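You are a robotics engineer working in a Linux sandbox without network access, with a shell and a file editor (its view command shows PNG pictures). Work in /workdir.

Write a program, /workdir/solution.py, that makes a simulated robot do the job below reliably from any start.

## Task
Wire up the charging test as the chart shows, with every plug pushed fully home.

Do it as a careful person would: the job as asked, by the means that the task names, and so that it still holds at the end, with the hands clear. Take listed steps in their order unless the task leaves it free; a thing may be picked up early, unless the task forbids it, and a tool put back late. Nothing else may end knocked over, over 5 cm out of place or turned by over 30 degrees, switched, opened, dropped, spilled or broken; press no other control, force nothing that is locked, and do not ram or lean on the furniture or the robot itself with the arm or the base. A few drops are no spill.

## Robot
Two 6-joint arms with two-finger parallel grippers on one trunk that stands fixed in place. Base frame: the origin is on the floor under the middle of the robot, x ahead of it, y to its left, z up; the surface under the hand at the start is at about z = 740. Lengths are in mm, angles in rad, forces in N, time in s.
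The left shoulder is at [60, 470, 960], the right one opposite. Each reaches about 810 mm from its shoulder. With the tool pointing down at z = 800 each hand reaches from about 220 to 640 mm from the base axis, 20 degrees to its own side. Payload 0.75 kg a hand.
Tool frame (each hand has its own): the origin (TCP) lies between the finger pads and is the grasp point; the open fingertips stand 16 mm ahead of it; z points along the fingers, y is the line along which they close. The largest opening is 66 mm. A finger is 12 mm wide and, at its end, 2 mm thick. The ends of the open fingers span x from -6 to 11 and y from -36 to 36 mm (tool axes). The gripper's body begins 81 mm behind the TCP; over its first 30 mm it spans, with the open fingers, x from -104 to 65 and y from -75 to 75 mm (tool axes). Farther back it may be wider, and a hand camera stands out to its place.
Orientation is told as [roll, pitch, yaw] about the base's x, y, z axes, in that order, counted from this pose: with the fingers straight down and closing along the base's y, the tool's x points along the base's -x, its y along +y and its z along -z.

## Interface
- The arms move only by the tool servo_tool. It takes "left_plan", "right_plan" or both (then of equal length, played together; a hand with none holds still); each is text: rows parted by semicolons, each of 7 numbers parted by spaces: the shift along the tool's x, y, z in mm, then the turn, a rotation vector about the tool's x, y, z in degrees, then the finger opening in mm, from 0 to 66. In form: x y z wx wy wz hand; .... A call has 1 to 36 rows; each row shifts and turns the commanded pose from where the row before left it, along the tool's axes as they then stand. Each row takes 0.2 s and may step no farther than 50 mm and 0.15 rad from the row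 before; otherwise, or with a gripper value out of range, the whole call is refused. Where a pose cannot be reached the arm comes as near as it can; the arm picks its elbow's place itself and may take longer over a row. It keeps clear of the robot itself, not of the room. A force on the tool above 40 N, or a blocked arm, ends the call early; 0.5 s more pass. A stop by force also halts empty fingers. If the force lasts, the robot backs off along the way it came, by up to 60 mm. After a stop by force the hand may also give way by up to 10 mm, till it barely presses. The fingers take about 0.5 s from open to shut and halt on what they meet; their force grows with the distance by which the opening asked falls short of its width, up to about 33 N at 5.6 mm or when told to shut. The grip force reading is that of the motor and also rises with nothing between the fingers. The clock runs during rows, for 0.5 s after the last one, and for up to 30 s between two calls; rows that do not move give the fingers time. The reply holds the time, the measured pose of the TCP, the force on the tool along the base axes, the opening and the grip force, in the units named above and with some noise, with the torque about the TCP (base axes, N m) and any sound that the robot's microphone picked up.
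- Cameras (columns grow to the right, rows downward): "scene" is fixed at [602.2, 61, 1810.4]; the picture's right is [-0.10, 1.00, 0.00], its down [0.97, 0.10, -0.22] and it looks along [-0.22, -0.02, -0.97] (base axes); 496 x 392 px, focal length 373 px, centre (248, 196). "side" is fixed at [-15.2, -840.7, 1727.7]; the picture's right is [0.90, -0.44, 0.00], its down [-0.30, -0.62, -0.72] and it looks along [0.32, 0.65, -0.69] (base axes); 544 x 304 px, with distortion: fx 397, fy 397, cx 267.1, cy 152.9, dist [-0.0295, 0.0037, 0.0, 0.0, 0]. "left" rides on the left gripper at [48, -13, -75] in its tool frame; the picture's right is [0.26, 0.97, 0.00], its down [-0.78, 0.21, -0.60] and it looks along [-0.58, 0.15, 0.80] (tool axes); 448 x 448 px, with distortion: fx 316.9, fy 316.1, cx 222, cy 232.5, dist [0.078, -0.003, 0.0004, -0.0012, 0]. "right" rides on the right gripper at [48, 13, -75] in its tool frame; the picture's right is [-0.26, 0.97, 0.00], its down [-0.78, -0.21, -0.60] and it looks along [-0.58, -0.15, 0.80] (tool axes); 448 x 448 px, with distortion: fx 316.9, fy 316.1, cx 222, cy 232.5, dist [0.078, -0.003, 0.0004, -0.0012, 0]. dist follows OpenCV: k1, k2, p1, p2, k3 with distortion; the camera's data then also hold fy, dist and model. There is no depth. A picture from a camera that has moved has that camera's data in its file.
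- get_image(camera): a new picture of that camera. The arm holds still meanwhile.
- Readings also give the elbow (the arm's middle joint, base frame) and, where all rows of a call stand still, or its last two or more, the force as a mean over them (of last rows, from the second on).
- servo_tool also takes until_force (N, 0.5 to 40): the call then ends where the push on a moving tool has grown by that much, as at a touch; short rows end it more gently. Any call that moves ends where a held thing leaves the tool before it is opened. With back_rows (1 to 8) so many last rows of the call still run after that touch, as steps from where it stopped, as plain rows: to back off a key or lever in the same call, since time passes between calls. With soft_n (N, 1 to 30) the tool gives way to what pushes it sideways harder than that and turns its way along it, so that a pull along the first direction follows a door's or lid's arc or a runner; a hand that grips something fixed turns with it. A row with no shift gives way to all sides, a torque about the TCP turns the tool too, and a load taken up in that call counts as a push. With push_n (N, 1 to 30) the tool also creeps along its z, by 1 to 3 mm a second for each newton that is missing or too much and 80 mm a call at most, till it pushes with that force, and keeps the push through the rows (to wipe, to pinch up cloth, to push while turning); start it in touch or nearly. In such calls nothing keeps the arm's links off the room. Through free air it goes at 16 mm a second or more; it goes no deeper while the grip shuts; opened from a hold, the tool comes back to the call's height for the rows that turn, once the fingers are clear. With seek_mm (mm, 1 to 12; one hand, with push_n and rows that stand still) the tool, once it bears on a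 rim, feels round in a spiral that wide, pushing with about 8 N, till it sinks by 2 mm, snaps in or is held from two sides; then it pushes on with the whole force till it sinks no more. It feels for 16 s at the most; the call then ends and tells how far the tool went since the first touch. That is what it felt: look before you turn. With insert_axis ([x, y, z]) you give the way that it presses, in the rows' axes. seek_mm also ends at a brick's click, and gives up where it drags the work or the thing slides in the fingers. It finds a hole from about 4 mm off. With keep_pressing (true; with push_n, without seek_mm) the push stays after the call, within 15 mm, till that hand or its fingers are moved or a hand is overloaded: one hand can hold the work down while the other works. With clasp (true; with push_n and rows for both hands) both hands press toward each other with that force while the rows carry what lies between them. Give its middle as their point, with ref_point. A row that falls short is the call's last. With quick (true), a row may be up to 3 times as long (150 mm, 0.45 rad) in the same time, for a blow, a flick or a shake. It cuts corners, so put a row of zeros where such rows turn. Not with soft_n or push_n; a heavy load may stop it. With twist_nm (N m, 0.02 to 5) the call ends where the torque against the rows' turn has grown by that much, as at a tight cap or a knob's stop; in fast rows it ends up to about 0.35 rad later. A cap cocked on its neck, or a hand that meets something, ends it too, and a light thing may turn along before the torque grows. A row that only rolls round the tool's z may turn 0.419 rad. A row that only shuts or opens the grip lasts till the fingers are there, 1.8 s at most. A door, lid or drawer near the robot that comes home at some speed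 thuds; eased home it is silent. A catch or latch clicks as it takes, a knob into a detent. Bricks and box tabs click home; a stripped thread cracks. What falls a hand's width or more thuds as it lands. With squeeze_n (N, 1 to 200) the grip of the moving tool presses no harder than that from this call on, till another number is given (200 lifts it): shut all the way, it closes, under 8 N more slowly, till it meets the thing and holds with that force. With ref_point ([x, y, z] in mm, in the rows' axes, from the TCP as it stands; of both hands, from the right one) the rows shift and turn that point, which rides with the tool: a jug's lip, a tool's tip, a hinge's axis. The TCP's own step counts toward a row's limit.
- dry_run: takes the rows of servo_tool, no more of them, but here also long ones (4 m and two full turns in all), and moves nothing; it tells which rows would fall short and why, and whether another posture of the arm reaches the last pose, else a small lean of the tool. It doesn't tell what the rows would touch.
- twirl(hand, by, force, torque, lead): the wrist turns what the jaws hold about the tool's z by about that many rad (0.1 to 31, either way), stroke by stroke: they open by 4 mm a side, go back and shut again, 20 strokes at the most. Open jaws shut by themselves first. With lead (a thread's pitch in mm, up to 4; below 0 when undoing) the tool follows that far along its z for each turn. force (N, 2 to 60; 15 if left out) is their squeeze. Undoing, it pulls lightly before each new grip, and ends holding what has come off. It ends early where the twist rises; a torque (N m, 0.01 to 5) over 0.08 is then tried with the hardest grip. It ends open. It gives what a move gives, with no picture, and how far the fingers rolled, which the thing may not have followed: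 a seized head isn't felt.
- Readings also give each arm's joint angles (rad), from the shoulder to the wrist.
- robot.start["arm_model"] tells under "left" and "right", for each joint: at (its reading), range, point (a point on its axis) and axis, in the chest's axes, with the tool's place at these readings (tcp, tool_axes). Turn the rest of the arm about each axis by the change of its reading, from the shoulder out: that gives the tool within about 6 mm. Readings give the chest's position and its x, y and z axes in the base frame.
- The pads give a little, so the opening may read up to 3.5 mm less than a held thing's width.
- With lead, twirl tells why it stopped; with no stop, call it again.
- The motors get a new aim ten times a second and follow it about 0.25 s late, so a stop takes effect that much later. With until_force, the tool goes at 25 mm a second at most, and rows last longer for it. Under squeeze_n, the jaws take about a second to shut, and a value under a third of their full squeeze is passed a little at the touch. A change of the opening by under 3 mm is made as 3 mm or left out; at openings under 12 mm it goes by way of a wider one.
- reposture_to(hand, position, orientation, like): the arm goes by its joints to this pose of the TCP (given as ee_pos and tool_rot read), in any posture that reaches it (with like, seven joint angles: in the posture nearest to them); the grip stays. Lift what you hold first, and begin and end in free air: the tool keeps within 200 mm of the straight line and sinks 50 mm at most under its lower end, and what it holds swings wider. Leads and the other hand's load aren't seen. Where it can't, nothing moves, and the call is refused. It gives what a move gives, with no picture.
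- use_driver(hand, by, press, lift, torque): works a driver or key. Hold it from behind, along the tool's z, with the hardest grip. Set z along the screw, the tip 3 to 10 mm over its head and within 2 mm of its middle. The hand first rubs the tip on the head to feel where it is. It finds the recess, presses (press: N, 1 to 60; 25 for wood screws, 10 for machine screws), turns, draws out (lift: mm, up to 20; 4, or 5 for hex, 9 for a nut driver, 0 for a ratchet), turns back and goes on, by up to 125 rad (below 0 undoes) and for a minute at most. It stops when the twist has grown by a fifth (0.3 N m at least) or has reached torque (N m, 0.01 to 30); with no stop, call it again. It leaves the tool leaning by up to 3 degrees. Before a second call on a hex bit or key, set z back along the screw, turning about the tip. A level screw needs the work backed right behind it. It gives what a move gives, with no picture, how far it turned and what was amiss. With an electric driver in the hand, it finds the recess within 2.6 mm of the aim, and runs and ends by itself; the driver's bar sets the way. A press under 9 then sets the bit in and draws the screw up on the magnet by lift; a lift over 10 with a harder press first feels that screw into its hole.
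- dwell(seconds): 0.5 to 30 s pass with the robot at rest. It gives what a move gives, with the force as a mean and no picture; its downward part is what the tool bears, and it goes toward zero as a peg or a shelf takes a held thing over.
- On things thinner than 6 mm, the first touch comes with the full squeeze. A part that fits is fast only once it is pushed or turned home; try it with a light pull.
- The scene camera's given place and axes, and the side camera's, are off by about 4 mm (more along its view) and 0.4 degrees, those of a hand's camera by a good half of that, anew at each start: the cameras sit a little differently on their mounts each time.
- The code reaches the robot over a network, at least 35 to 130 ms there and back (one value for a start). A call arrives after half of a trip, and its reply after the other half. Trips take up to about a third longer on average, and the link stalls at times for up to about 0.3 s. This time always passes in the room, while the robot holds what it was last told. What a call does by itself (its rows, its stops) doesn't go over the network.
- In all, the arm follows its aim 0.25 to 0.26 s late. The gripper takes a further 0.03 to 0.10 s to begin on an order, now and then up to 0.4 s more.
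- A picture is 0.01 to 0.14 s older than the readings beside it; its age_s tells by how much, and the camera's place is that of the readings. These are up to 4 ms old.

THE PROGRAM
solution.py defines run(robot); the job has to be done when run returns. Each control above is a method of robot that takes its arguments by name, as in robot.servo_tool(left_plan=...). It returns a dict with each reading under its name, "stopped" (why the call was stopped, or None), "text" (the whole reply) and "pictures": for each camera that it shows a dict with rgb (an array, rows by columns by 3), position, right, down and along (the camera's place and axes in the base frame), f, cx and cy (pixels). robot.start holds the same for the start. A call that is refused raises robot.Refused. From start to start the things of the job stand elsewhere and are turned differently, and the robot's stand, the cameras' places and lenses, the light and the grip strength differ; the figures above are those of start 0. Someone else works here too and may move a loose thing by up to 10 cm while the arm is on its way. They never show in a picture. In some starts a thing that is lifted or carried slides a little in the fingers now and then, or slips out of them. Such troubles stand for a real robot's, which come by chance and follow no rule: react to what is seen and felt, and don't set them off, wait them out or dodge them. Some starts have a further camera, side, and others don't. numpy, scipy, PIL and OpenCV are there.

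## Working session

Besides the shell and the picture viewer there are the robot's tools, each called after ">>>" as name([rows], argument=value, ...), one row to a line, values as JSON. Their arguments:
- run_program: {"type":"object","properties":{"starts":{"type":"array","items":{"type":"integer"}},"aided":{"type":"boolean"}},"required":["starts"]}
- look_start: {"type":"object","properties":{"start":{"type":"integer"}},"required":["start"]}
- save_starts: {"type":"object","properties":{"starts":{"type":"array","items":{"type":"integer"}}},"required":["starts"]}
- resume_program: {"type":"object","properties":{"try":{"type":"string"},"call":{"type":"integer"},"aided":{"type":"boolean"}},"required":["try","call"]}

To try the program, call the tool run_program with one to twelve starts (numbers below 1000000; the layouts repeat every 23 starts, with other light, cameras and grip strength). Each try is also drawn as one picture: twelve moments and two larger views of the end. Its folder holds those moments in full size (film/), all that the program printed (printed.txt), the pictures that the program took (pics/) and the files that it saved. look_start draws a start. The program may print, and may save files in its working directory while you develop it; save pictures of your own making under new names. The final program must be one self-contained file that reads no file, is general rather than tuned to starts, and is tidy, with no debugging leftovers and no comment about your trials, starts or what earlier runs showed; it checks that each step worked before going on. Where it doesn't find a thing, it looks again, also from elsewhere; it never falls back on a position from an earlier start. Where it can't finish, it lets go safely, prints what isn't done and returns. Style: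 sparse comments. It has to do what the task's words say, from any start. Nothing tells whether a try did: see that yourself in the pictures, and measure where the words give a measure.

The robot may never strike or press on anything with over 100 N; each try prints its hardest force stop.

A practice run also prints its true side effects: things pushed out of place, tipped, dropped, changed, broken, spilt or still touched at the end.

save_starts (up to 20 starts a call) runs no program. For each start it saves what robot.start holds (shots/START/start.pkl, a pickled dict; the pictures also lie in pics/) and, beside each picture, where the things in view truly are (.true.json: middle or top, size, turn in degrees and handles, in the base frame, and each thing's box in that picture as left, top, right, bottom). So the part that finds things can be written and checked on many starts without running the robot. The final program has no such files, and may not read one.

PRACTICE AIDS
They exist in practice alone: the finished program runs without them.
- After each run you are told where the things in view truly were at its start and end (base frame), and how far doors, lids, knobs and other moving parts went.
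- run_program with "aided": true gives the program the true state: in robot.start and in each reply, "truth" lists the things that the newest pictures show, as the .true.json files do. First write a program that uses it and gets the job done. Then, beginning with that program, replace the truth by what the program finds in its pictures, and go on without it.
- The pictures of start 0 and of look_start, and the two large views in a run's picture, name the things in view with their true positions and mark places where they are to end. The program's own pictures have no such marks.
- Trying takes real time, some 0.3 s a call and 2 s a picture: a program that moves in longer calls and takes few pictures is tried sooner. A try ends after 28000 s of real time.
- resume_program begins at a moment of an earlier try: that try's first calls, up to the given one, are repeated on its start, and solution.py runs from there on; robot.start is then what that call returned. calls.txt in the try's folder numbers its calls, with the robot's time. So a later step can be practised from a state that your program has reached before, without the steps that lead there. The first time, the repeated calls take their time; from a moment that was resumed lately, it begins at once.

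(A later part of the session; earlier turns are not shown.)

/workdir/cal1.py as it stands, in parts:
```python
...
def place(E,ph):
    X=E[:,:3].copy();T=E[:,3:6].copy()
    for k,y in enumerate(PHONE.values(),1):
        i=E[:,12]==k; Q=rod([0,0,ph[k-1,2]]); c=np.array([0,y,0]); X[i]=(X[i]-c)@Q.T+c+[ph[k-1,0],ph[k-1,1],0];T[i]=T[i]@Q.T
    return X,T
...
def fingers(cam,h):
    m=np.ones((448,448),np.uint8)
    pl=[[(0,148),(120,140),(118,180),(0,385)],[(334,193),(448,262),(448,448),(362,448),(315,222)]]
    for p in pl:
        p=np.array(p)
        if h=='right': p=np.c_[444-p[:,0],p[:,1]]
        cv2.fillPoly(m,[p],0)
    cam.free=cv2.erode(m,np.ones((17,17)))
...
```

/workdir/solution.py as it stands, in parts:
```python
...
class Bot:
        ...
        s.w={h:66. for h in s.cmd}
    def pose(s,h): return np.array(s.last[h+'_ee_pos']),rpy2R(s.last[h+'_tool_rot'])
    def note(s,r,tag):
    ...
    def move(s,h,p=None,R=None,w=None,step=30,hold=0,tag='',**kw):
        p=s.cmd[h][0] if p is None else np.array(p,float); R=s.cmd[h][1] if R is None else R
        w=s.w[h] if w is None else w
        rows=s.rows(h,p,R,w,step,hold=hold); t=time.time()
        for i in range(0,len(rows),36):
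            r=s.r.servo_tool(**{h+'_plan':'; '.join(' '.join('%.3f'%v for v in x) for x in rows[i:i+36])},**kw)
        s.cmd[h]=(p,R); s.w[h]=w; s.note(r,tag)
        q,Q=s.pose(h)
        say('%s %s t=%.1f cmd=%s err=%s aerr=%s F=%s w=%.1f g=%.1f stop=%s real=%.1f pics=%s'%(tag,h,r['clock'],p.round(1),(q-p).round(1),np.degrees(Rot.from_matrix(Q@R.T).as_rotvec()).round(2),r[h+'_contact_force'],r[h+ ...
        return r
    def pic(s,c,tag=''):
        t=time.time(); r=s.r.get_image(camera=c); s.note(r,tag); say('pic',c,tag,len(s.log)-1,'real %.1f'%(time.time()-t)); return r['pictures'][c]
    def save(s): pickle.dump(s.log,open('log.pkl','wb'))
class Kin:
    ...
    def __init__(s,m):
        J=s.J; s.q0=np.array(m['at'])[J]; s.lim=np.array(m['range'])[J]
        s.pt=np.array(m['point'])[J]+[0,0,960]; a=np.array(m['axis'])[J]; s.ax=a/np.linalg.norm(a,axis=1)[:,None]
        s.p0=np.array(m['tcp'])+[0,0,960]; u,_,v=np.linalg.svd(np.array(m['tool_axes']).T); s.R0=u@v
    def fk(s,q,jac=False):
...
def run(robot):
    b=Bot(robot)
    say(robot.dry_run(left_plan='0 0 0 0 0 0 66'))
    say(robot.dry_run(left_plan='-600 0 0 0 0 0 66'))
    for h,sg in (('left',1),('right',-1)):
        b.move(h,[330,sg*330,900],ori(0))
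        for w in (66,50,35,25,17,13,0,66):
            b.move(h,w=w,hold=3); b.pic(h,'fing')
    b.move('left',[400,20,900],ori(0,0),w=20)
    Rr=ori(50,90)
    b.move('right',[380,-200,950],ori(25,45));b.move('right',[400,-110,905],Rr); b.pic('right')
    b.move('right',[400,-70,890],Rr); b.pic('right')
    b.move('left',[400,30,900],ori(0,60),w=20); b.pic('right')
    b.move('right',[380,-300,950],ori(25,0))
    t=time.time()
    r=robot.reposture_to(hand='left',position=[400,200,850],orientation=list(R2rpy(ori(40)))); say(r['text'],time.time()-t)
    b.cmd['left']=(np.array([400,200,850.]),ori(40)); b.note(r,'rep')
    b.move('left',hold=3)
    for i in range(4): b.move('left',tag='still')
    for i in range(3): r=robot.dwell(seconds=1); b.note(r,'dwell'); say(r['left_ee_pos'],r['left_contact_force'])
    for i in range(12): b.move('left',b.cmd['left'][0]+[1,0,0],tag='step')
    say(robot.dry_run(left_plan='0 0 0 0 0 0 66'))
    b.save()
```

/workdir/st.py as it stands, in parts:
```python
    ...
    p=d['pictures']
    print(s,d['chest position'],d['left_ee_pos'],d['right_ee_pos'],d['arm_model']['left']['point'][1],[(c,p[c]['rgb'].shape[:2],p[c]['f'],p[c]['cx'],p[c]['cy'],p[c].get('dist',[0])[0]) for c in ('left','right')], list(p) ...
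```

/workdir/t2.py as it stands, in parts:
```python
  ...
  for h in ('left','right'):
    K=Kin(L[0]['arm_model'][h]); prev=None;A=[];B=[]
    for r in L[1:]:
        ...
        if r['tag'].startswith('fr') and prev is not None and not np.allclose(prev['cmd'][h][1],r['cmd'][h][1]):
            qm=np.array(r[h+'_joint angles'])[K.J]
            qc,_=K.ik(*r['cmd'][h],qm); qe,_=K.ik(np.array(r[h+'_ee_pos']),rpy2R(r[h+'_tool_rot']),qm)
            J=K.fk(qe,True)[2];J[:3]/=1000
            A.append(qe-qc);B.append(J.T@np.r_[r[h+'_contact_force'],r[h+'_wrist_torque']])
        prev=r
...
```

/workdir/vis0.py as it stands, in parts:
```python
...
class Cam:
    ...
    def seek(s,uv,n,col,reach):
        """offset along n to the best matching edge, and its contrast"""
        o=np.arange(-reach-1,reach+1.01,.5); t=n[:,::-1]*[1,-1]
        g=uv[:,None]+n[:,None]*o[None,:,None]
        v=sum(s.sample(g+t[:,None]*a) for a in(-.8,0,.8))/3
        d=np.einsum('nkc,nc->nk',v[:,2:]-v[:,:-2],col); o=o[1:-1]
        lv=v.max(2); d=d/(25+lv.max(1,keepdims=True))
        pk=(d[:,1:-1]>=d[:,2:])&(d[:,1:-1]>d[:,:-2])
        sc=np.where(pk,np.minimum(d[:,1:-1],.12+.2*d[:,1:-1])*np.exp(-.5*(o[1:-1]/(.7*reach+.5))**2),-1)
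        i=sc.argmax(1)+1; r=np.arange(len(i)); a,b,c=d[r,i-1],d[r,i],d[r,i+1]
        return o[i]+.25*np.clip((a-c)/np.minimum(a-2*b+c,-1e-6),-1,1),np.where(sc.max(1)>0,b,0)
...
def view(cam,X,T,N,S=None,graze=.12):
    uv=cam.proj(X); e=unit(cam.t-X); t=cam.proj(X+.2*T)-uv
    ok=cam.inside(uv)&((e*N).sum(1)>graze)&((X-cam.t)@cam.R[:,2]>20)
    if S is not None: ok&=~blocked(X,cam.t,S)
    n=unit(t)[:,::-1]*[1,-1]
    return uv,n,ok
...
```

View /workdir/v/a.png

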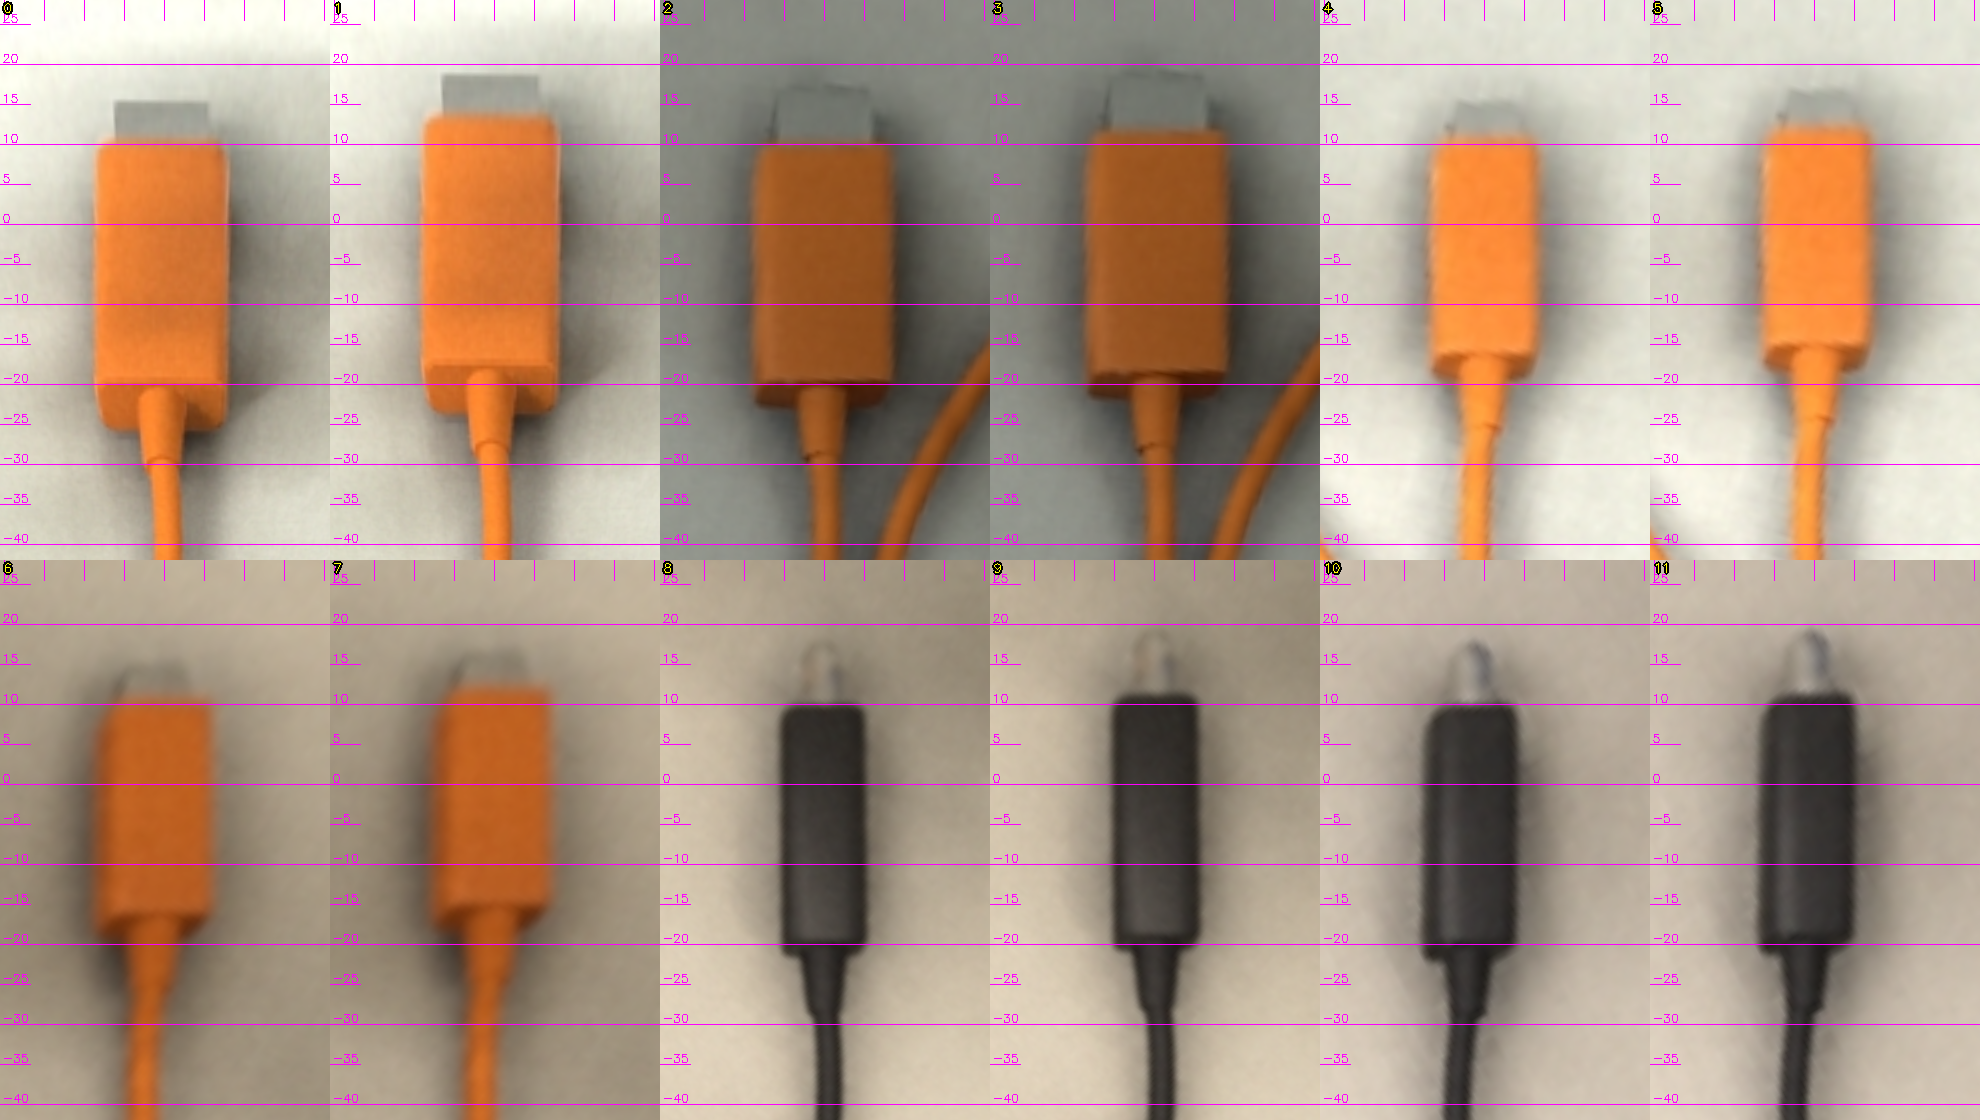

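```bash
cd /workdir; mkdir -p src; cat > src/a_base.py <<'EOF'
"""Wires up the charging test with two soft arms, guided by the hand cameras.

Lengths are in mm. Poses are (position, rotation matrix) in the bench frame: the origin lies on the
bench top under the front faces of the devices, x points into the sockets, y to the left, z up.
"""
import itertools
import math

import cv2
import numpy as np
from scipy.spatial.transform import Rotation

HANDS = ("left", "right")
EX, EY, EZ = np.eye(3)
TOOL_DOWN = np.diag([-1.0, 1.0, -1.0])


class Trouble(Exception):
    """A step did not work and may be tried again."""


# ---------------------------------------------------------------- geometry

def rod(v):
    return cv2.Rodrigues(np.array(v, float))[0]


def unrod(R):
    return Rotation.from_matrix(R).as_rotvec()


def norm(v):
    return np.linalg.norm(v, axis=-1)


def unit(v):
    return v / np.maximum(norm(v), 1e-9)[..., None]


def wrap(a):
    return (a + math.pi) % (2 * math.pi) - math.pi


def turn(yaw):
    return rod(EZ * yaw)


def heading(R):
    return math.atan2(R[1, 0], R[0, 0])


def nearest_rotation(M):
    u, _, v = np.linalg.svd(np.array(M, float))
    return u @ v


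def chain(a, b):
    return a[0] + a[1] @ b[0], a[1] @ b[1]


def inverse(a):
    return -a[1].T @ a[0], a[1].T


def shifted(a, d):
    return a[0] + d, a[1]


def nudged(a, d):
    return a[0] + d[:3], rod(d[3:]) @ a[1]


def gap(a, b):
    """The shift and turn that take pose b to pose a."""
    return np.r_[a[0] - b[0], unrod(a[1] @ b[1].T)]


def lean(tilt, yaw=0.0):
    """Tool orientation with the fingers leaning forward by tilt degrees."""
    return turn(yaw) @ rod(-EY * math.radians(tilt)) @ TOOL_DOWN


def spread(mm, deg):
    return np.r_[np.broadcast_to(mm, 3), np.radians(np.broadcast_to(deg, 3))]


def pairs(*v):
    return np.array(v, float).reshape(-1, 2)


def oval(a, b, ra, rb, n=12, first=0, last=360):
    t = np.radians(np.linspace(first, last, n, endpoint=abs(last - first) < 360))
    return np.c_[a + ra * np.cos(t), b + rb * np.sin(t)]


def oblong(a, b, ra, rb):
    return pairs(a - ra, b - rb, a + ra, b - rb, a + ra, b + rb, a - ra, b + rb)


# ---------------------------------------------------------------- the equipment

SOCKET_Z = 36.0
PHONES = {"red": 255.0, "green": 163.0, "yellow": -318.0}
# name: plug that fits, y, number of the phone (0 for the screwed-down boxes)
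SOCKETS = {
    "HUB 1": ("wide", 80.0, 0), "HUB 2": ("wide", 40.0, 0), "HUB 3": ("wide", 0.05, 0),
    "HUB IN": ("round", -39.9, 0), "SUPPLY OUT": ("round", -119.85, 0),
    "METER IN": ("narrow", -197.8, 0), "METER OUT": ("wide", -237.85, 0),
    "RED phone": ("narrow", 255.0, 1), "GREEN phone": ("narrow", 163.0, 2), "YELLOW phone": ("narrow", -318.0, 3),
}
CHART = [("HUB 1", "GREEN phone"), ("HUB 2", "RED phone"), ("HUB 3", "METER IN"),
         ("METER OUT", "YELLOW phone"), ("SUPPLY OUT", "HUB IN")]
# kind: half sizes of the body, its edge radius, length of the metal nose
PLUGS = {"wide": (np.array([15.0, 8.5, 4.5]), 1.6, 9.0),
         "narrow": (np.array([13.5, 6.5, 4.0]), 1.6, 7.0),
         "round": (np.array([15.0, 5.5, 5.5]), 1.6, 10.0)}
# depth, y, half width, height
BOXES = [(84, 20, 82, 50), (120, -120, 37, 60), (84, -218, 42, 50)] + [(155, y, 38, 41) for y in PHONES.values()]
SOLIDS = np.array([[[1.0, y - w, -1], [d, y + w, h - 0.8]] for d, y, w, h in BOXES])
# silhouette of a finger in the tool frame; y counts from its gripping face
FINGER = np.array([[14.77, 15.97, -16.5], [8.24, 2.06, 15.67], [8.24, -0.03, 15.67],
                   [-1.44, -0.15, 15.42], [-13.55, 3.25, -17.96]])
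PINCH = np.array([3.4, 0.0, 15.55])

DARK = -np.ones(3) / 3
HUE = {"red": np.array([1, -0.5, -0.5]), "green": np.array([-0.6, 1, -0.4]),
       "yellow": np.array([0.6, 0.4, -1]), "blue": np.array([-0.8, -0.2, 1])}
# advance and outlines of the printed characters, 141 units high
GLYPHS = {
    "1": (114, [pairs(13, 0, 108, 0, 108, 21, 76, 21, 76, 141, 49, 141, 14, 118, 14, 96, 48, 117, 48, 21, 13, 21)]),
    "2": (114, [pairs(7, 0, 106, 0, 106, 23, 40, 23, 49, 35, 90, 71, 103, 96, 100, 123, 82, 140, 56, 143, 27, 136,
                      8, 103, 37, 101, 43, 116, 57, 121, 71, 116, 75, 102, 69, 87, 23, 43, 7, 20)]),
    "3": (114, [pairs(5, 38, 20, 8, 56, -2, 93, 8, 107, 39, 98, 61, 73, 72, 95, 84, 103, 106, 90, 133, 56, 143,
                      22, 133, 7, 104, 35, 102, 41, 116, 55, 121, 70, 116, 74, 102, 68, 88, 41, 83, 41, 60,
                      71, 55, 78, 41, 72, 25, 56, 20, 41, 26, 33, 41)]),
    "I": (57, [pairs(14, 0, 43, 0, 43, 141, 14, 141)]),
    "N": (148, [pairs(14, 0, 40, 0, 39, 107, 100, 0, 134, 0, 134, 141, 108, 141, 109, 33, 47, 141, 14, 141)]),
    "O": (159, [oval(80, 70.5, 72.5, 74, 14), oval(80, 70.5, 42, 50.5)[::-1]]),
    "U": (148, [np.r_[oval(74, 54, 62, 57, 7, 180, 360), pairs(135, 141, 106, 141),
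                      oval(74, 54, 32, 33, 5, 360, 180), pairs(42, 141, 12, 141)]]),
    "T": (125, [pairs(48, 0, 77, 0, 77, 118, 123, 118, 123, 141, 2, 141, 2, 118, 48, 118)]),
}


def word(text, middle, base, height, width):
    at, out = -sum(GLYPHS[c][0] for c in text) / 2, []
    for c in text:
        out += [(g + [at, 0]) * [width / 141, height / 141] + [middle, base] for g in GLYPHS[c][1]]
        at += GLYPHS[c][0]
    return out


class Landmarks:
    """Points along the printed and coloured edges of the devices, with the colour step across each."""

    def __init__(self):
        self.rows = []
        light = np.array([0.7, 0.3, 0])
        mouths = {"wide": (6.75, 2.94), "narrow": (4.59, 1.6)}
        for kind, y, part in SOCKETS.values():
            z = SOCKET_Z - (0.2 if part else 0)
            mouth = oval(-y, z, 3.37, 3.37) if kind == "round" else oblong(-y, z, *mouths[kind])
            self.front([mouth], DARK, part, x=0.25 if part else 0, weight=2)
        for name in ("1", "2", "3", "IN"):
            y = SOCKETS["HUB " + name][1]
            self.front(word(name, -y - 0.21, 12.4, 11.62, 11.8), DARK)
            self.top(word(name, -y - 0.3, 6.64, 15.41, 15.61), 50, DARK)
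        self.front(word("OUT", 119.7, 12.7, 11.04, 10.92), DARK)
        self.top(word("OUT", 119.83, 8.91, 11.08, 10.83), 60.05, DARK)
        self.top([oblong(119.83, 58.65, 25.28, 15.63)], 60.05, -DARK)
        self.top([oblong(217.81, 41.74, 28.39, 11.34)], 50.05, -DARK)
        self.front(word("IN", 197.78, 12.3, 11.79, 11.79) + word("OUT", 237.73, 12.67, 11.07, 10.9), light)
        self.top(word("IN", 197.77, 6.13, 16.27, 15.78) + word("OUT", 237.85, 8.58, 11.66, 10.87), 50.05, light)
        self.front([pairs(179, 0, 204, 0), pairs(232, 0, 257, 0)], HUE["blue"], weight=0.5)
        for part, (colour, y) in enumerate(PHONES.items(), 1):
            self.front([pairs(-y - 36, 0, -y + 36, 0)], DARK, x=2.92, weight=0.5)
            self.front([pairs(-y - 26, 29.62, -y + 26, 29.62)], HUE[colour], part, x=0.25, weight=0.5)
            self.top([oblong(-y, 73.71, 30.72, 64.85)], 42.88, -HUE[colour], part, weight=0.5)
            self.top([oblong(-y, 44.32, 22.23, 13.5)], 43.1, -DARK, part)
        rows = np.array(self.rows)
        self.point, self.tangent, self.facing, self.step = np.split(rows[:, :12], 4, axis=1)
        self.part, self.weight = rows[:, 12].astype(int), rows[:, 13]

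    def front(self, shapes, step, part=0, x=0.0, weight=1.0):
        for g in shapes:
            self.add(np.c_[np.full(len(g), x), -g[:, 0], g[:, 1]], [*-EX, *step, part, weight])

    def top(self, shapes, z, step, part=0, weight=1.0):
        for g in shapes:
            self.add(np.c_[g[:, 1], -g[:, 0], np.full(len(g), z)], [*EZ, *step, part, weight])

    def add(self, corners, tail):
        for a, b in zip(corners, corners[1:] if len(corners) == 2 else np.roll(corners, -1, 0)):
            length = norm(b - a)
            count = int(min(max(2, round(length / 1.6) - 1), length ** 0.62 + 1))
            for u in np.linspace(1 / length, 1 - 1 / length, count) if length > 2.6 else [0.5]:
                self.rows.append([*(a + u * (b - a)), *((b - a) / length), *tail])

    def placed(self, phones):
        """Points and tangents with each phone shifted and turned in its cradle."""
        point, tangent = self.point.copy(), self.tangent.copy()
        for part, (y, (dx, dy, yaw)) in enumerate(zip(PHONES.values(), phones), 1):
            i, R = self.part == part, turn(yaw)
            point[i] = (point[i] - EY * y) @ R.T + [dx, y + dy, 0]
            tangent[i] = tangent[i] @ R.T
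        return point, tangent


MARKS = Landmarks()
EOF
cat > src/b_view.py <<'EOF'


# ---------------------------------------------------------------- pictures

class View:
    """One picture with the pose of its camera (axes: right, down, along)."""

    def __init__(self, picture):
        self.rgb = np.ascontiguousarray(picture["rgb"])
        self.soft = cv2.GaussianBlur(self.rgb.astype(np.float32), (0, 0), 0.7)
        self.focal = np.array([picture["f"], picture.get("fy", picture["f"])])
        self.centre = np.array([picture["cx"], picture["cy"]]) - 0.5
        self.dist = np.array(picture.get("dist", np.zeros(5)), float)
        axes = np.array([picture["right"], picture["down"], picture["along"]]).T
        self.pose = self.given = np.array(picture["position"], float), nearest_rotation(axes)
        self.size = np.array(self.rgb.shape[1::-1])
        self.free = np.ones(self.rgb.shape[:2], np.uint8)

    def pixels(self, local):
        depth = np.maximum(local[..., 2], 1e-3)
        x, y = local[..., 0] / depth, local[..., 1] / depth
        k1, k2, p1, p2 = self.dist[:4]
        r = np.minimum(x * x + y * y, 2.5)
        k = 1 + k1 * r + k2 * r * r
        bent = [x * k + 2 * p1 * x * y + p2 * (r + 2 * x * x), y * k + p1 * (r + 2 * y * y) + 2 * p2 * x * y]
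        return np.clip(np.stack(bent, -1) * self.focal + self.centre, -1e4, 1e4)

    def project(self, points):
        return self.pixels((points - self.pose[0]) @ self.pose[1])

    def slopes(self, points):
        """Pixels per mm that each point moves: points by picture axes by space axes."""
        here = self.project(points)
        return np.stack([(self.project(points + 0.05 * a) - here) / 0.05 for a in np.eye(3)], -1)

    def shows(self, uv):
        ok = (uv > 3).all(-1) & (uv < self.size - 4).all(-1)
        i = np.where(ok[..., None], uv, 0).round().astype(int)
        return ok & (self.free[i[..., 1], i[..., 0]] > 0)

    def sample(self, uv, image):
        uv = uv.astype(np.float32)
        return cv2.remap(image, uv[..., 0], uv[..., 1], cv2.INTER_LINEAR, borderMode=cv2.BORDER_REPLICATE)

    def edges(self, points, tangents):
        uv = self.project(points)
        return uv, unit(self.project(points + 0.2 * tangents) - uv)[:, ::-1] * [1, -1]

    def cover(self, points, margin):
        """Marks the part of the picture behind a convex solid as unusable."""
        hull = cv2.convexHull(self.project(points).round().astype(np.int32))
        cv2.fillConvexPoly(self.free, hull, 0)
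        cv2.polylines(self.free, [hull], True, 0, 2 * margin + 1)

    def seek(self, uv, normals, steps, reach, image=None):
        """Offset along each normal to the best matching edge, and a weight from that edge's contrast."""
        along = np.arange(-reach - 1, reach + 1.01, 0.5)
        grid = uv[:, None] + normals[:, None] * along[None, :, None]
        side = (normals[:, ::-1] * [1, -1])[:, None]
        values = sum(self.sample(grid + side * a, self.soft if image is None else image) for a in (-0.8, 0, 0.8)) / 3
        rise = np.einsum("nkc,nc->nk", values[:, 2:] - values[:, :-2], steps)
        rise /= 25 + values.max((1, 2))[:, None]
        along, mid = along[2:-2], rise[:, 1:-1]
        peak = (mid >= rise[:, 2:]) & (mid > rise[:, :-2])
        score = np.where(peak, np.minimum(mid, 0.12 + 0.2 * mid) * np.exp(-0.5 * (along / (0.7 * reach + 0.5)) ** 2), -1)
        i, row = score.argmax(1), np.arange(len(uv))
        a, b, c = rise[row, i], rise[row, i + 1], rise[row, i + 2]
        offset = along[i] + 0.25 * np.clip((a - c) / np.minimum(a - 2 * b + c, -1e-6), -1, 1)
        return offset, np.where(score.max(1) > 0, np.clip((b - 0.02) / 0.06, 0, 1), 0)

    def gradients(self, image=None):
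        image = cv2.GaussianBlur(self.soft if image is None else image, (0, 0), 1.0)
        level = 8 * (cv2.dilate(image.max(2), np.ones((7, 7))) + 25)[..., None]
        gx, gy = cv2.Sobel(image, -1, 1, 0) / level, cv2.Sobel(image, -1, 0, 1) / level
        gain = self.free / (0.03 + np.sqrt((gx * gx + gy * gy).max(2)))
        return cv2.GaussianBlur(np.concatenate([gx, gy], 2) * gain[..., None], (0, 0), 0.8)

    def slide(self, uv, normals, steps, reach, rolls=(0,), zooms=(1,), image=None):
        """The edge points after the shift, roll and zoom that match the picture best."""
        pad, middle, stride = reach + 60, uv.mean(0), 2 if reach > 12 else 1
        field = np.pad(self.gradients(image), ((pad, pad), (pad, pad), (0, 0)))
        some = np.linspace(0, len(uv) - 1, min(len(uv), 300)).astype(int)
        weights = np.c_[normals[:, :1] * steps, normals[:, 1:] * steps][some].astype(np.float32)
        best = (-np.inf, uv)
        for roll, zoom in itertools.product(rolls, zooms):
            moved = (uv - middle) @ turn(roll)[:2, :2].T * zoom + middle
            cells = np.clip(moved[some].round().astype(int), -50, self.size + 50) + pad
            total = sum(field[y - reach:y + reach + 1:stride, x - reach:x + reach + 1:stride] @ w
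                        for (x, y), w in zip(cells, weights))
            at = np.unravel_index(total.argmax(), total.shape)
            if total[at] > best[0]:
                best = total[at], moved + np.array(at[::-1]) * stride - reach
        return best[1]


def hidden(points, eye, solids=SOLIDS):
    ray = eye - points
    ray = np.where(np.abs(ray) < 1e-6, 1e-6, ray)[:, None]
    a, b = (solids[None, :, 0] - points[:, None]) / ray, (solids[None, :, 1] - points[:, None]) / ray
    enter, leave = np.minimum(a, b).max(2), np.maximum(a, b).min(2)
    return ((enter < leave) & (enter > 0) & (enter < 1)).any(1)


def robust(weights, errors, reach):
    return weights / (1 + (errors / (0.25 * reach)) ** 2) ** 1.5


def fit_pose(view, outline, pose, doubt, reaches, image=None, noise=0.7):
    """Moves a rigid thing till its outline lies on the picture's edges.

    outline(pose) gives points, tangents and colour steps; doubt is the covariance of the given pose.
    Returns the pose, its covariance and the share of the outline that was found.
    """
    first, prior = pose, np.linalg.inv(doubt)
    for reach in reaches:
        points, tangents, steps = outline(pose)
        uv, normals = view.edges(points, tangents)
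        ok = view.shows(uv)
        if ok.sum() < 6:
            return first, doubt, 0.0
        offset, weight = view.seek(uv[ok], normals[ok], steps[ok], reach, image)
        pull = np.einsum("nk,nkj->nj", normals[ok], view.slopes(points[ok]))
        J, error = np.c_[pull, np.cross(points[ok] - pose[0], pull)], offset
        for _ in range(4):
            w = robust(weight, error, reach + 1) / noise ** 2
            H = J.T @ (J * w[:, None]) + prior
            d = np.linalg.solve(H, J.T @ (w * offset) - prior @ gap(pose, first))
            error = offset - J @ d
        pose = nudged(pose, d)
    return pose, np.linalg.inv(H), float(((np.abs(error) < 1.0) & (weight > 0.2)).mean())


def finger_outline(width):
    points, tangents = [], []
    for side in (1, -1):
        corners = (FINGER + EY * width / 2) * [1, side, 1]
        for a, b, count in ((0, 1, 14), (2, 3, 8), (3, 4, 14)):
            points += [corners[a] + u * (corners[b] - corners[a]) for u in np.linspace(0.15, 0.85, count)]
            tangents += [unit(corners[b] - corners[a]) * side] * count
    return np.array(points), np.array(tangents)


def finger_solids(width):
    whole = np.r_[FINGER[1:4], [[19.5, 26, -40], [-22, 5.5, -42], [-22, 26, -42], [22, 5, -40]]]
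    return [(whole + EY * width / 2) * [1, side, 1] for side in (1, -1)]


def find_mount(view, mount, width):
    """The hand camera's pose in the tool frame, from where it sees the fingers."""
    points, tangents = finger_outline(width)
    steps = np.tile(DARK, (len(points), 1))
    view.pose = mount
    uv, normals = view.edges(points, tangents)
    goal = view.slide(uv, normals, steps, 40, zooms=np.arange(0.88, 1.13, 0.015))
    shift = np.zeros(3)
    for _ in range(3):
        error = goal - view.project(points + shift)
        shift += np.linalg.lstsq(view.slopes(points + shift).reshape(-1, 3), error.ravel(), rcond=None)[0]
    pose, _, share = fit_pose(view, lambda p: ((points - PINCH) @ p[1].T + p[0], tangents @ p[1].T, steps),
                              (PINCH + shift, np.eye(3)), np.diag(spread(3, 0.25) ** 2), (5, 3, 2, 2))
    return chain(shifted(inverse(pose), PINCH), mount), share
EOF
cat > src/c_arm.py <<'EOF'


# ---------------------------------------------------------------- the robot

class Linkage:
    """Kinematics of one arm in the base frame."""
    JOINTS = [0, 1, 3, 4, 5, 6]

    def __init__(self, model, chest):
        self.rest, self.limits = np.array(model["at"])[self.JOINTS], np.array(model["range"])[self.JOINTS]
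        self.points = np.array(model["point"])[self.JOINTS] @ chest[1].T + chest[0]
        self.axes = unit(np.array(model["axis"])[self.JOINTS] @ chest[1].T)
        self.tool = chain(chest, (np.array(model["tcp"]), nearest_rotation(model["tool_axes"]).T))

    def unfold(self, q):
        p, R, points, axes = np.zeros(3), np.eye(3), [], []
        for point, axis, angle in zip(self.points, self.axes, q - self.rest):
            points.append(p + R @ point)
            axes.append(R @ axis)
            R = R @ rod(axis * angle)
            p = points[-1] - R @ point
        return chain((p, R), self.tool), np.array(points), np.array(axes)

    def forward(self, q):
        return self.unfold(q)[0]

    def jacobian(self, q):
        pose, points, axes = self.unfold(q)
        return pose, np.r_[np.cross(axes, pose[0] - points).T, axes.T]

    def solve(self, pose, q):
        """Joint angles near q that reach the pose, and by how many mm they miss it."""
        scale = np.repeat([1.0, 200.0], 3)
        for _ in range(60):
            here, J = self.jacobian(q)
            error, J = np.r_[pose[0] - here[0], cv2.Rodrigues(pose[1] @ here[1].T)[0].ravel()] * scale, J * scale[:, None]
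            if np.abs(error).max() < 0.01:
                break
            d = np.linalg.solve(J.T @ J + 9 * np.eye(6), J.T @ error)
            q = np.clip(q + d * min(1, 0.3 / np.abs(d).max()), *self.limits.T)
        return q, np.abs(error).max()


class Arm:
    """Moves one arm along true poses, leading each joint by its friction."""
    PLAY = np.array([5.0, 13.0, 7.0, 3.0, 5.0, 7.0]) / 1000
    STIFFNESS = np.array([60.0, 80.0, 150.0, 18.0, 35.0, 5.0])

    def __init__(self, cell, name, start):
        self.cell, self.name, self.side = cell, name, 1 if name == "left" else -1
        chest = np.array(start["chest position"]), nearest_rotation(start["chest axes"]).T
        self.links = Linkage(start["arm_model"][name], chest)
        self.q = self.links.rest
        self.read(start)
        self.aim, self.opening = self.q, self.width
        self.lead = np.array([-self.PLAY, self.PLAY])
        self.mount = chain(inverse(self.reading), View(start["pictures"][name]).given)

    def read(self, reply):
        get = lambda key: np.array(reply[f"{self.name}_{key}"], float)
        self.reading = get("ee_pos"), Rotation.from_euler("xyz", get("tool_rot")).as_matrix() @ TOOL_DOWN
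        before, self.q = self.q, self.links.solve(self.reading, get("joint angles")[Linkage.JOINTS])[0]
        self.width, self.force, self.torque = float(get("width")), get("contact_force"), get("wrist_torque")
        return np.abs(self.q - before).max()

    def pose(self, q=None):
        return self.cell.belief.tool(self, self.q if q is None else q)

    def joints(self, pose, q=None):
        return self.cell.belief.joints(self, pose, self.q if q is None else q)

    def line(self, poses, step):
        """Joint angles along straight lines through the poses."""
        here, q, path = self.pose(), self.q, []
        for pose in poses:
            d = gap(pose, here)
            count = max(1, math.ceil(max(norm(d[:3]) / step, norm(d[3:]) / 0.11)))
            for i in range(1, count + 1):
                q = self.joints(nudged(here, d * i / count), q)[0]
                path.append(q)
            here = pose
        return path

    def move(self, *poses, step=35.0, opening=None, rest=0, push=None, learn=True, **options):
        """Follows the poses; push is a force in N that the tool is to exert at the end."""
        start, path = self.q, self.line(poses, step)
        last, lead, way, aims = start, self.aim - start, np.zeros(6), []
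        for q in path:
            moving = np.abs(q - last) > 0.0004
            way = np.where(moving, np.sign(q - last), way)
            lead = np.where(way > 0, self.lead[1], np.where(way < 0, self.lead[0], np.clip(lead, *self.lead)))
            last = np.where(moving, q, last)
            aims.append(q + lead)
        if push is not None:
            lever = self.links.jacobian(last)[1][:3].T / 1000
            aims[-1] = aims[-1] + lever @ (self.cell.belief.bench()[1] @ push) / self.STIFFNESS
        reply = self.send(aims, opening, rest, **options)
        if learn and push is None and not reply["stopped"]:
            self.learn(way, self.q - start)
        return reply

    def learn(self, way, travel):
        """Notes how far each joint's aim has to lead it in either direction."""
        for j in np.flatnonzero(way):
            edge = int(way[j] > 0)
            change = self.aim[j] - self.q[j] - self.lead[edge, j]
            far = abs(travel[j]) > 0.03
            self.lead[edge, j] += 0.6 * change
            self.lead[1 - edge, j] += (0.5 if far else 0.2) * change
        middle, play = self.lead.mean(0), np.diff(self.lead, axis=0)[0] / 2
        play = np.clip(play, 0.3 * self.PLAY, 2 * self.PLAY)
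        self.lead = np.array([middle - play, middle + play])

    def send(self, aims, opening=None, rest=0, **options):
        """Plays joint aims as rows of tool steps."""
        self.opening = self.opening if opening is None else opening
        here, rows = self.links.forward(self.aim), []
        for aim in aims:
            goal = self.links.forward(aim)
            d = gap(goal, here)
            count = max(1, math.ceil(max(norm(d[:3]) / 48, norm(d[3:]) / 0.14)))
            for i in range(count):
                R = nudged(here, d * i / count)[1]
                rows.append([*(R.T @ d[:3] / count), *np.degrees(R.T @ d[3:] / count), self.opening])
            here, self.aim = goal, aim
        rows += [[0] * 6 + [self.opening]] * rest
        for i in range(0, len(rows), 36):
            plan = "; ".join(" ".join(f"{v:.3f}" for v in row) for row in rows[i:i + 36])
            reply = self.cell.call("servo_tool", **{self.name + "_plan": plan}, **options)
            if reply["stopped"]:
                self.aim = self.q + self.lead.mean(0)
                break
        return reply

    def grip(self, opening, rest=1, **options):
        return self.send([], opening, rest, **options)

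    def settle(self, pose, point=PINCH, within=0.5, tries=5, axes=(1, 1, 1)):
        """Corrects the pose till the given point of the tool is close to its place."""
        for _ in range(tries + 1):
            here = self.pose()
            miss = norm((pose[0] + pose[1] @ point - here[0] - here[1] @ point) * axes)
            if (miss < within and norm(gap(pose, here)[3:]) < 0.025) or _ == tries:
                return miss
            self.move(pose)


class Belief:
    """Kalman filter for the bench, the phones, the joint offsets and the cameras."""
    ROW, PHONE, SCENE = slice(0, 4), slice(4, 13), slice(13, 19)
    OFFSET = {"left": slice(19, 25), "right": slice(37, 43)}
    MOUNT = {"left": slice(25, 31), "right": slice(43, 49)}
    FLEX = {"left": slice(31, 37), "right": slice(49, 55)}
    FLEXING = spread(0.45, 0.2)

    def __init__(self):
        arm = np.r_[np.radians([1.2, 0.8, 0.8, 3, 2, 3]), spread(0.3, 0.25), self.FLEXING]
        self.x = np.zeros(55)
        self.doubt = np.diag(np.r_[15, 15, 5, 0.04, np.tile([1.5, 1, 0.01], 3), spread(5, 0.5), arm, arm] ** 2)

    def bench(self, x=None):
        x = self.x if x is None else x
        return x[:3], turn(x[3])

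    def phones(self):
        return self.x[self.PHONE].reshape(3, 3)

    def socket(self, name):
        _, y, part = SOCKETS[name]
        dx, dy, yaw = self.phones()[part - 1] if part else np.zeros(3)
        return np.array([dx, y + dy, SOCKET_Z - (0.2 if part else 0)]), turn(yaw)

    def tool(self, arm, q, x=None):
        x = self.x if x is None else x
        pose = nudged(arm.links.forward(q + x[self.OFFSET[arm.name]]), x[self.FLEX[arm.name]])
        return chain(inverse(self.bench(x)), pose)

    def joints(self, arm, pose, near):
        offset = self.x[self.OFFSET[arm.name]]
        q, miss = arm.links.solve(nudged(chain(self.bench(), pose), -self.x[self.FLEX[arm.name]]), near + offset)
        return q - offset, miss

    def mount(self, arm, x=None):
        return nudged(arm.mount, (self.x if x is None else x)[self.MOUNT[arm.name]])

    def camera(self, view, arm, x):
        if arm is None:
            return chain(inverse(self.bench(x)), nudged(view.given, x[self.SCENE]))
        return chain(self.tool(arm, arm.q, x), self.mount(arm, x))

    def travelled(self, arm, angle):
        """What a picture told about the arm's flex fades as the arm moves on."""
        i, keep = self.FLEX[arm.name], math.exp(-angle / 0.15)
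        self.x[i] *= keep
        self.doubt[i] *= keep
        self.doubt[:, i] *= keep
        self.doubt[i, i] += np.diag(self.FLEXING ** 2) * (1 - keep ** 2)

    def loosen(self, part, sigma):
        i = 1 + 3 * part + np.arange(3)
        self.doubt[i, i] += np.square(sigma)

    def motion(self, view, arm):
        """How the camera's pose follows the state."""
        view.pose = self.camera(view, arm, self.x)
        own = [self.SCENE] if arm is None else [s[arm.name] for s in (self.OFFSET, self.MOUNT, self.FLEX)]
        J = np.zeros((6, len(self.x)))
        for i in np.r_[tuple([self.ROW] + own)]:
            J[:, i] = gap(self.camera(view, arm, self.x + np.eye(len(self.x))[i] * 1e-4), view.pose) / 1e-4
        return J

    def slopes(self, view, motion, points, parts):
        """How the pixels of landmarks follow the state: points by picture axes by state."""
        pull = view.slopes(points)
        J = np.concatenate([-pull, np.cross(pull, (points - view.pose[0])[:, None])], 2) @ motion
        for part, y in enumerate(PHONES.values(), 1):
            i, j = parts == part, 1 + 3 * part
            swing = np.cross(EZ, points[i] - EY * y - [*self.phones()[part - 1, :2], 0])
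            J[i, :, j:j + 2] = pull[i, :, :2]
            J[i, :, j + 2] = np.einsum("nkj,nj->nk", pull[i], swing)
        return J

    def visible(self, view):
        points, tangents = MARKS.placed(self.phones())
        uv, normals = view.edges(points, tangents)
        ray = view.pose[0] - points
        ok = view.shows(uv) & ((unit(ray) * MARKS.facing).sum(1) > 0.12) & (-ray @ view.pose[1][:, 2] > 20)
        size = view.focal[0] / norm(ray)
        ok &= (size > 0.75) | (MARKS.part > 0) | (MARKS.weight < 1) | (MARKS.step.sum(1) > 0)
        solids = SOLIDS.copy()
        solids[3:, :, 0] += self.phones()[:, :1]
        i = np.flatnonzero(ok)
        i = i[~hidden(points[i], view.pose[0], solids)]
        return i, points[i], uv[i], normals[i]

    def absorb(self, view, arm, search=False):
        """Fits the landmarks to a picture; returns the share of them that was found."""
        first, prior = self.x.copy(), np.linalg.inv(self.doubt)
        motion = self.motion(view, arm)

        def update(J, error, weight):
            H = J.T @ (J * weight[:, None]) + prior
            return H, np.linalg.solve(H, J.T @ (weight * error) - prior @ (self.x - first))

        i, points, uv, normals = self.visible(view)
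        if len(i) < 20:
            return 0.0
        J = self.slopes(view, motion, points, MARKS.part[i])
        blur = np.sqrt(np.median(np.einsum("nkj,nkj->nk", J @ self.doubt, J).max(1)))
        if blur > 3 or search:
            wide = blur > 8
            goal = view.slide(uv, normals, MARKS.step[i], int(min(3 * blur + 8, 70)),
                              np.radians([-7.5, -5, -2.5, 0, 2.5, 5, 7.5] if wide else [0]),
                              (0.92, 0.96, 1, 1.04, 1.08) if wide else (1,))
            self.x = self.x + update(J.reshape(2 * len(i), -1), (goal - uv).ravel(), np.full(2 * len(i), 1 / len(i)))[1]
        share = 0.0
        for reach in (7, 5, 4, 3, 2, 2, 1.5) if blur > 3 else (4, 3, 2, 1.5):
            motion = self.motion(view, arm)
            i, points, uv, normals = self.visible(view)
            if len(i) < 20:
                share = 0.0
                break
            offset, weight = view.seek(uv, normals, MARKS.step[i], reach)
            J = np.einsum("nk,nkj->nj", normals, self.slopes(view, motion, points, MARKS.part[i]))
            error, trust = offset, MARKS.weight[i] * weight * min(3, 250 / len(i))
            for _ in range(3):
                H, d = update(J, error * 0 + offset, robust(trust, error, reach))
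                error = offset - J @ d
            self.x = self.x + d
            share = float(((np.abs(error) < 0.8) & (weight > 0.2)).mean())
        log("absorb", arm and arm.name, "n", len(i), "blur %.1f share %.2f" % (blur, share))  #D
        if share > 0.45:
            self.doubt = np.linalg.inv(H)
        else:
            self.x = first
        view.pose = self.camera(view, arm, self.x)
        view.marks = i  #D
        return share


class Cell:
    """The robot with what is known about its surroundings."""

    def __init__(self, robot):
        self.robot, self.belief, self.clicks = robot, Belief(), 0
        self.arms = {name: Arm(self, name, robot.start) for name in HANDS}

    def call(self, tool, **arguments):
        reply = getattr(self.robot, tool)(**arguments)
        if "left_ee_pos" in reply:
            for arm in self.arms.values():
                self.belief.travelled(arm, arm.read(reply))
        self.clicks += "click" in reply["text"]
        record(self, tool, arguments, reply)  #D
        return reply

    def picture(self, camera):
        return View(self.call("get_image", camera=camera)["pictures"][camera])

    def frame(self, arm, view):
        """Gives a hand's picture its pose and hides the fingers."""
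        view.pose = self.belief.mount(arm)
        for solid in finger_solids(arm.width):
            view.cover(solid, 4)
        view.pose = self.belief.camera(view, arm, self.belief.x)
        return view
EOF
cat > src/dbg.py <<'EOF'


import pickle, time, os
np.set_printoptions(linewidth=220, suppress=True, precision=2)
REC = []
def log(*a):
    with open('say.txt', 'a') as f: print('[%d]' % len(REC), *a, file=f)
def record(cell, tool, arguments, reply):
    r = dict(reply); r['tool'] = tool; r['args'] = arguments; r['x'] = cell.belief.x.copy()
    r['aim'] = {h: (a.aim.copy(), a.q.copy(), a.lead.copy()) for h, a in cell.arms.items()}
    REC.append(r)
    odd = [l for l in reply['text'].split('\n') if not l.startswith(('left', 'right', 'chest', 'clock', 'taken'))]
    if odd or reply['stopped']: log('REPLY', reply['stopped'], odd)
def snap(view, name, points=None, scale=2):
    im = cv2.resize(view.rgb[..., ::-1], None, fx=scale, fy=scale, interpolation=cv2.INTER_CUBIC)
    for k, P in enumerate(points or []):
        if len(P):
            for u in view.project(np.array(P)): cv2.circle(im, tuple(int(v) for v in ((u + .5) * scale - .5) * 16), 12, [(255, 0, 255), (0, 255, 0), (255, 255, 0), (0, 0, 255)][k % 4], -1, cv2.LINE_AA, 4)
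    cv2.imwrite('s_%04d_%s.jpg' % (len(REC), name), im[::-1, ::-1], [1, 88])
_run = run
def run(robot):
    try: _run(robot)
    finally:
        if not getattr(robot, 'fake', False): pickle.dump([robot.start] + REC, open('log.pkl', 'wb'))
EOF
cat > src/x1.py <<'EOF'


def true_row(robot):
    ph=[t for t in robot.start['truth'] if 'phone' in t['name']][0]['centre']
    return np.array([round((ph[0]-11)/50)*50+11-74,[ph[1]-k for k in (163,255,-318) if abs((ph[1]-k+25)%50-25)<2][0],740,0])
def boot(robot):
    cell=Cell(robot);B=cell.belief;B.x[:4]=true_row(robot);B.doubt[:4,:4]=np.diag([.5,.5,.5,.001])**2
    B.doubt[10,10]=100;B.x[10]=-13
    for h,arm in cell.arms.items():
        arm.mount,share=find_mount(View(robot.start['pictures'][h]),arm.mount,arm.width);log(h,arm.mount[0],share)
    for h,arm in cell.arms.items():
        for p,t,y in (([-200,100,180],10,0),([-130,150,90],35,-.3),([-100,230,70],40,.2)):
            arm.move((np.array(p)*[1,arm.side,1.],lean(t,y*arm.side)),rest=1)
            v=cell.frame(arm,cell.picture(h));B.absorb(v,arm);log(np.degrees(B.x[B.OFFSET[h]]))
        arm.move((np.array([-200,330*arm.side,200.]),lean(10)))
    return cell
def true_plugs(cell,reply):
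    out=[]
    for t in reply['truth']:
        if 'plug' in t['name']:
            k=t['name'].split()[0];R=turn(math.radians(t['yaw']+90));out.append((k,(np.array(t['centre'])-cell.belief.x[:3]-R[:,0]*PLUGS[k][2]/2,R)))
    return out
def run(robot):
    cell=boot(robot);B=cell.belief
    P=true_plugs(cell,robot.start)
    rng=np.random.default_rng(0);arm=cell.arms['left']
    T=(np.array([-60,80,70.]),lean(40));arm.move(T)
    for i in range(25):
        T=shifted(T,rng.normal(size=3)*(3 if i%3 else 8));o=[]
        for k in range(3): arm.move(T);o.append(gap(arm.pose(),T)*[1,1,1,57,57,57])
        log('step',*o,(arm.lead*1000).round().ravel())
    for h,idx,name in (('left',0,'HUB 1'),('left',1,'GREEN phone'),('right',8,'SUPPLY OUT')):
        arm=cell.arms[h];k,pl=P[idx];half=PLUGS[k][0]
        G=(np.array([-2,0,0.3])-lean(40)@PINCH,lean(40));pl=(np.r_[pl[0][:2],half[2]],pl[1]);T=chain(pl,G)
        arm.move(shifted(T,EZ*90),shifted(T,EZ*25),opening=2*half[1]+14,rest=1)
        v=cell.frame(arm,cell.picture(h));B.absorb(v,arm);snap(v,'above',[[pl[0]]])
        arm.settle(shifted(T,EZ*6));arm.move(T,step=3);log('miss',arm.settle(T,tries=2),arm.force)
        v=cell.frame(arm,cell.picture(h));snap(v,'at',[[pl[0]]])
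        arm.grip(0,3);log('w',arm.width,arm.force)
        v=cell.frame(arm,cell.picture(h));snap(v,'shut',[[pl[0]]])
        S=B.socket(name);Q=lambda d:chain(shifted(S,-EX*(d+half[0]+PLUGS[k][2])),G)
        arm.move(shifted(T,EZ*60),shifted(Q(30),EZ*25),rest=1)
        for d in (30,5):
            arm.settle(Q(d));v=cell.frame(arm,cell.picture(h));B.absorb(v,arm);snap(v,'pre',[MARKS.placed(B.phones())[0][v.marks]]);log('w',arm.width)
        if k=='wide':
            arm.settle(Q(5))
            for d in range(3,-30,-3):
                r=arm.move(Q(d),learn=False);log(d,gap(arm.pose(),Q(0))*[1,1,1,57,57,57],arm.force,arm.width)
            snap(cell.picture(h),'in');arm.move(Q(-8),learn=False)
        else:
            arm.move(shifted(T,EZ*60),shifted(T,EZ*3))
        arm.grip(2*half[1]+14,2);arm.move(shifted(arm.pose(),EZ*80));v=cell.frame(arm,cell.picture(h));snap(v,'after')
        r=cell.call('get_image',camera='scene');P=true_plugs(cell,r);log([t for t in r['truth'] if 'plug' in t['name']][:2])
EOF
cat > mk.sh <<'EOF'
#!/bin/bash
cd /workdir; cat $(for f in "$@"; do echo src/$f*.py; done) src/dbg.py > solution.py; python3 -c "import solution"
EOF
chmod +x mk.sh; ./mk.sh a_ b_ c_ x1
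```

```text
(no output)
```

>>> run_program(starts=[0], aided=true)

```text
start 0: the program crashed; ended at 0 s after 1 calls; force stops 0; side effects: none; picture: runs/006_start0/film.png
truly, at the start (base frame, mm): charging lead middle [366.0, 351.0, 742.0]; wide plug middle [466.0, 376.0, 744.0], turned -106.0 degrees; narrow plug middle [437.0, 277.0, 744.0], turned -106.0 degrees; charging lead middle [367.0, -25.0, 742.0]; wide plug middle [398.0, 66.0, 744.0], turned -56.0 degrees; narrow plug middle [477.0, -9.0, 744.0], turned -54.0 degrees; charging lead middle [376.0, -16.0, 743.0]; wide plug middle [466.0, 36.0, 744.0], turned -92.0 degrees; narrow plug middle [463.0, -69.0, 744.0], turned -88.0 degrees; charging lead middle [274.0, -347.0, 741.0]; wide plug middle [336.0, -265.0, 744.0], turned -68.0 degrees; narrow plug middle [376.0, -361.0, 744.0], turned -68.0 degrees; power lead middle [357.0, -157.0, 742.0]; round plug middle [457.0, -130.0, 745.0], turned -105.0 degrees; round plug middle [431.0, -230.0, 745.0], turned -105.0 degrees; cased phone middle [611.0, 163.0, 776.0], turned -90.0 degrees
truly, at the end (base frame, mm): charging lead middle [366.0, 351.0, 742.0]; wide plug middle [466.0, 376.0, 744.0], turned -106.0 degrees; narrow plug middle [437.0, 277.0, 744.0], turned -106.0 degrees; charging lead middle [367.0, -25.0, 742.0]; wide plug middle [398.0, 66.0, 744.0], turned -56.0 degrees; narrow plug middle [477.0, -9.0, 744.0], turned -54.0 degrees; charging lead middle [376.0, -16.0, 743.0]; wide plug middle [466.0, 36.0, 744.0], turned -92.0 degrees; narrow plug middle [463.0, -69.0, 744.0], turned -88.0 degrees; charging lead middle [274.0, -347.0, 741.0]; wide plug middle [336.0, -265.0, 744.0], turned -68.0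 degrees; narrow plug middle [376.0, -361.0, 744.0], turned -68.0 degrees; power lead middle [357.0, -157.0, 742.0]; round plug middle [457.0, -130.0, 745.0], turned -105.0 degrees; round plug middle [431.0, -230.0, 745.0], turned -105.0 degrees; cased phone middle [611.0, 163.0, 776.0], turned -90.0 degrees
Traceback (most recent call last):
  File "solution.py", line 751, in run
    try: _run(robot)
         ~~~~^^^^^^^
  File "solution.py", line 700, in run
    cell=boot(robot);B=cell.belief
  File "solution.py", line 689, in boot
    arm.move((np.array(p)*[1,arm.side,1.],lean(t,y*arm.side)),rest=1)
    ~~~~~~~~^^^^^^^^^^^^^^^^^^^^^^^^^^^^^^^^^^^^^^^^^^^^^^^^^^^^^^^^^
  File "solution.py", line 467, in move
    reply = self.send(aims, opening, rest, **options)
  File "solution.py", line 499, in send
    reply = self.cell.call("servo_tool", **{self.name + "_plan": plan}, **options)
  File "solution.py", line 659, in call
    reply = getattr(self.robot, tool)(**arguments)
Refused: 66.1 is not a number from 0 to 66
```

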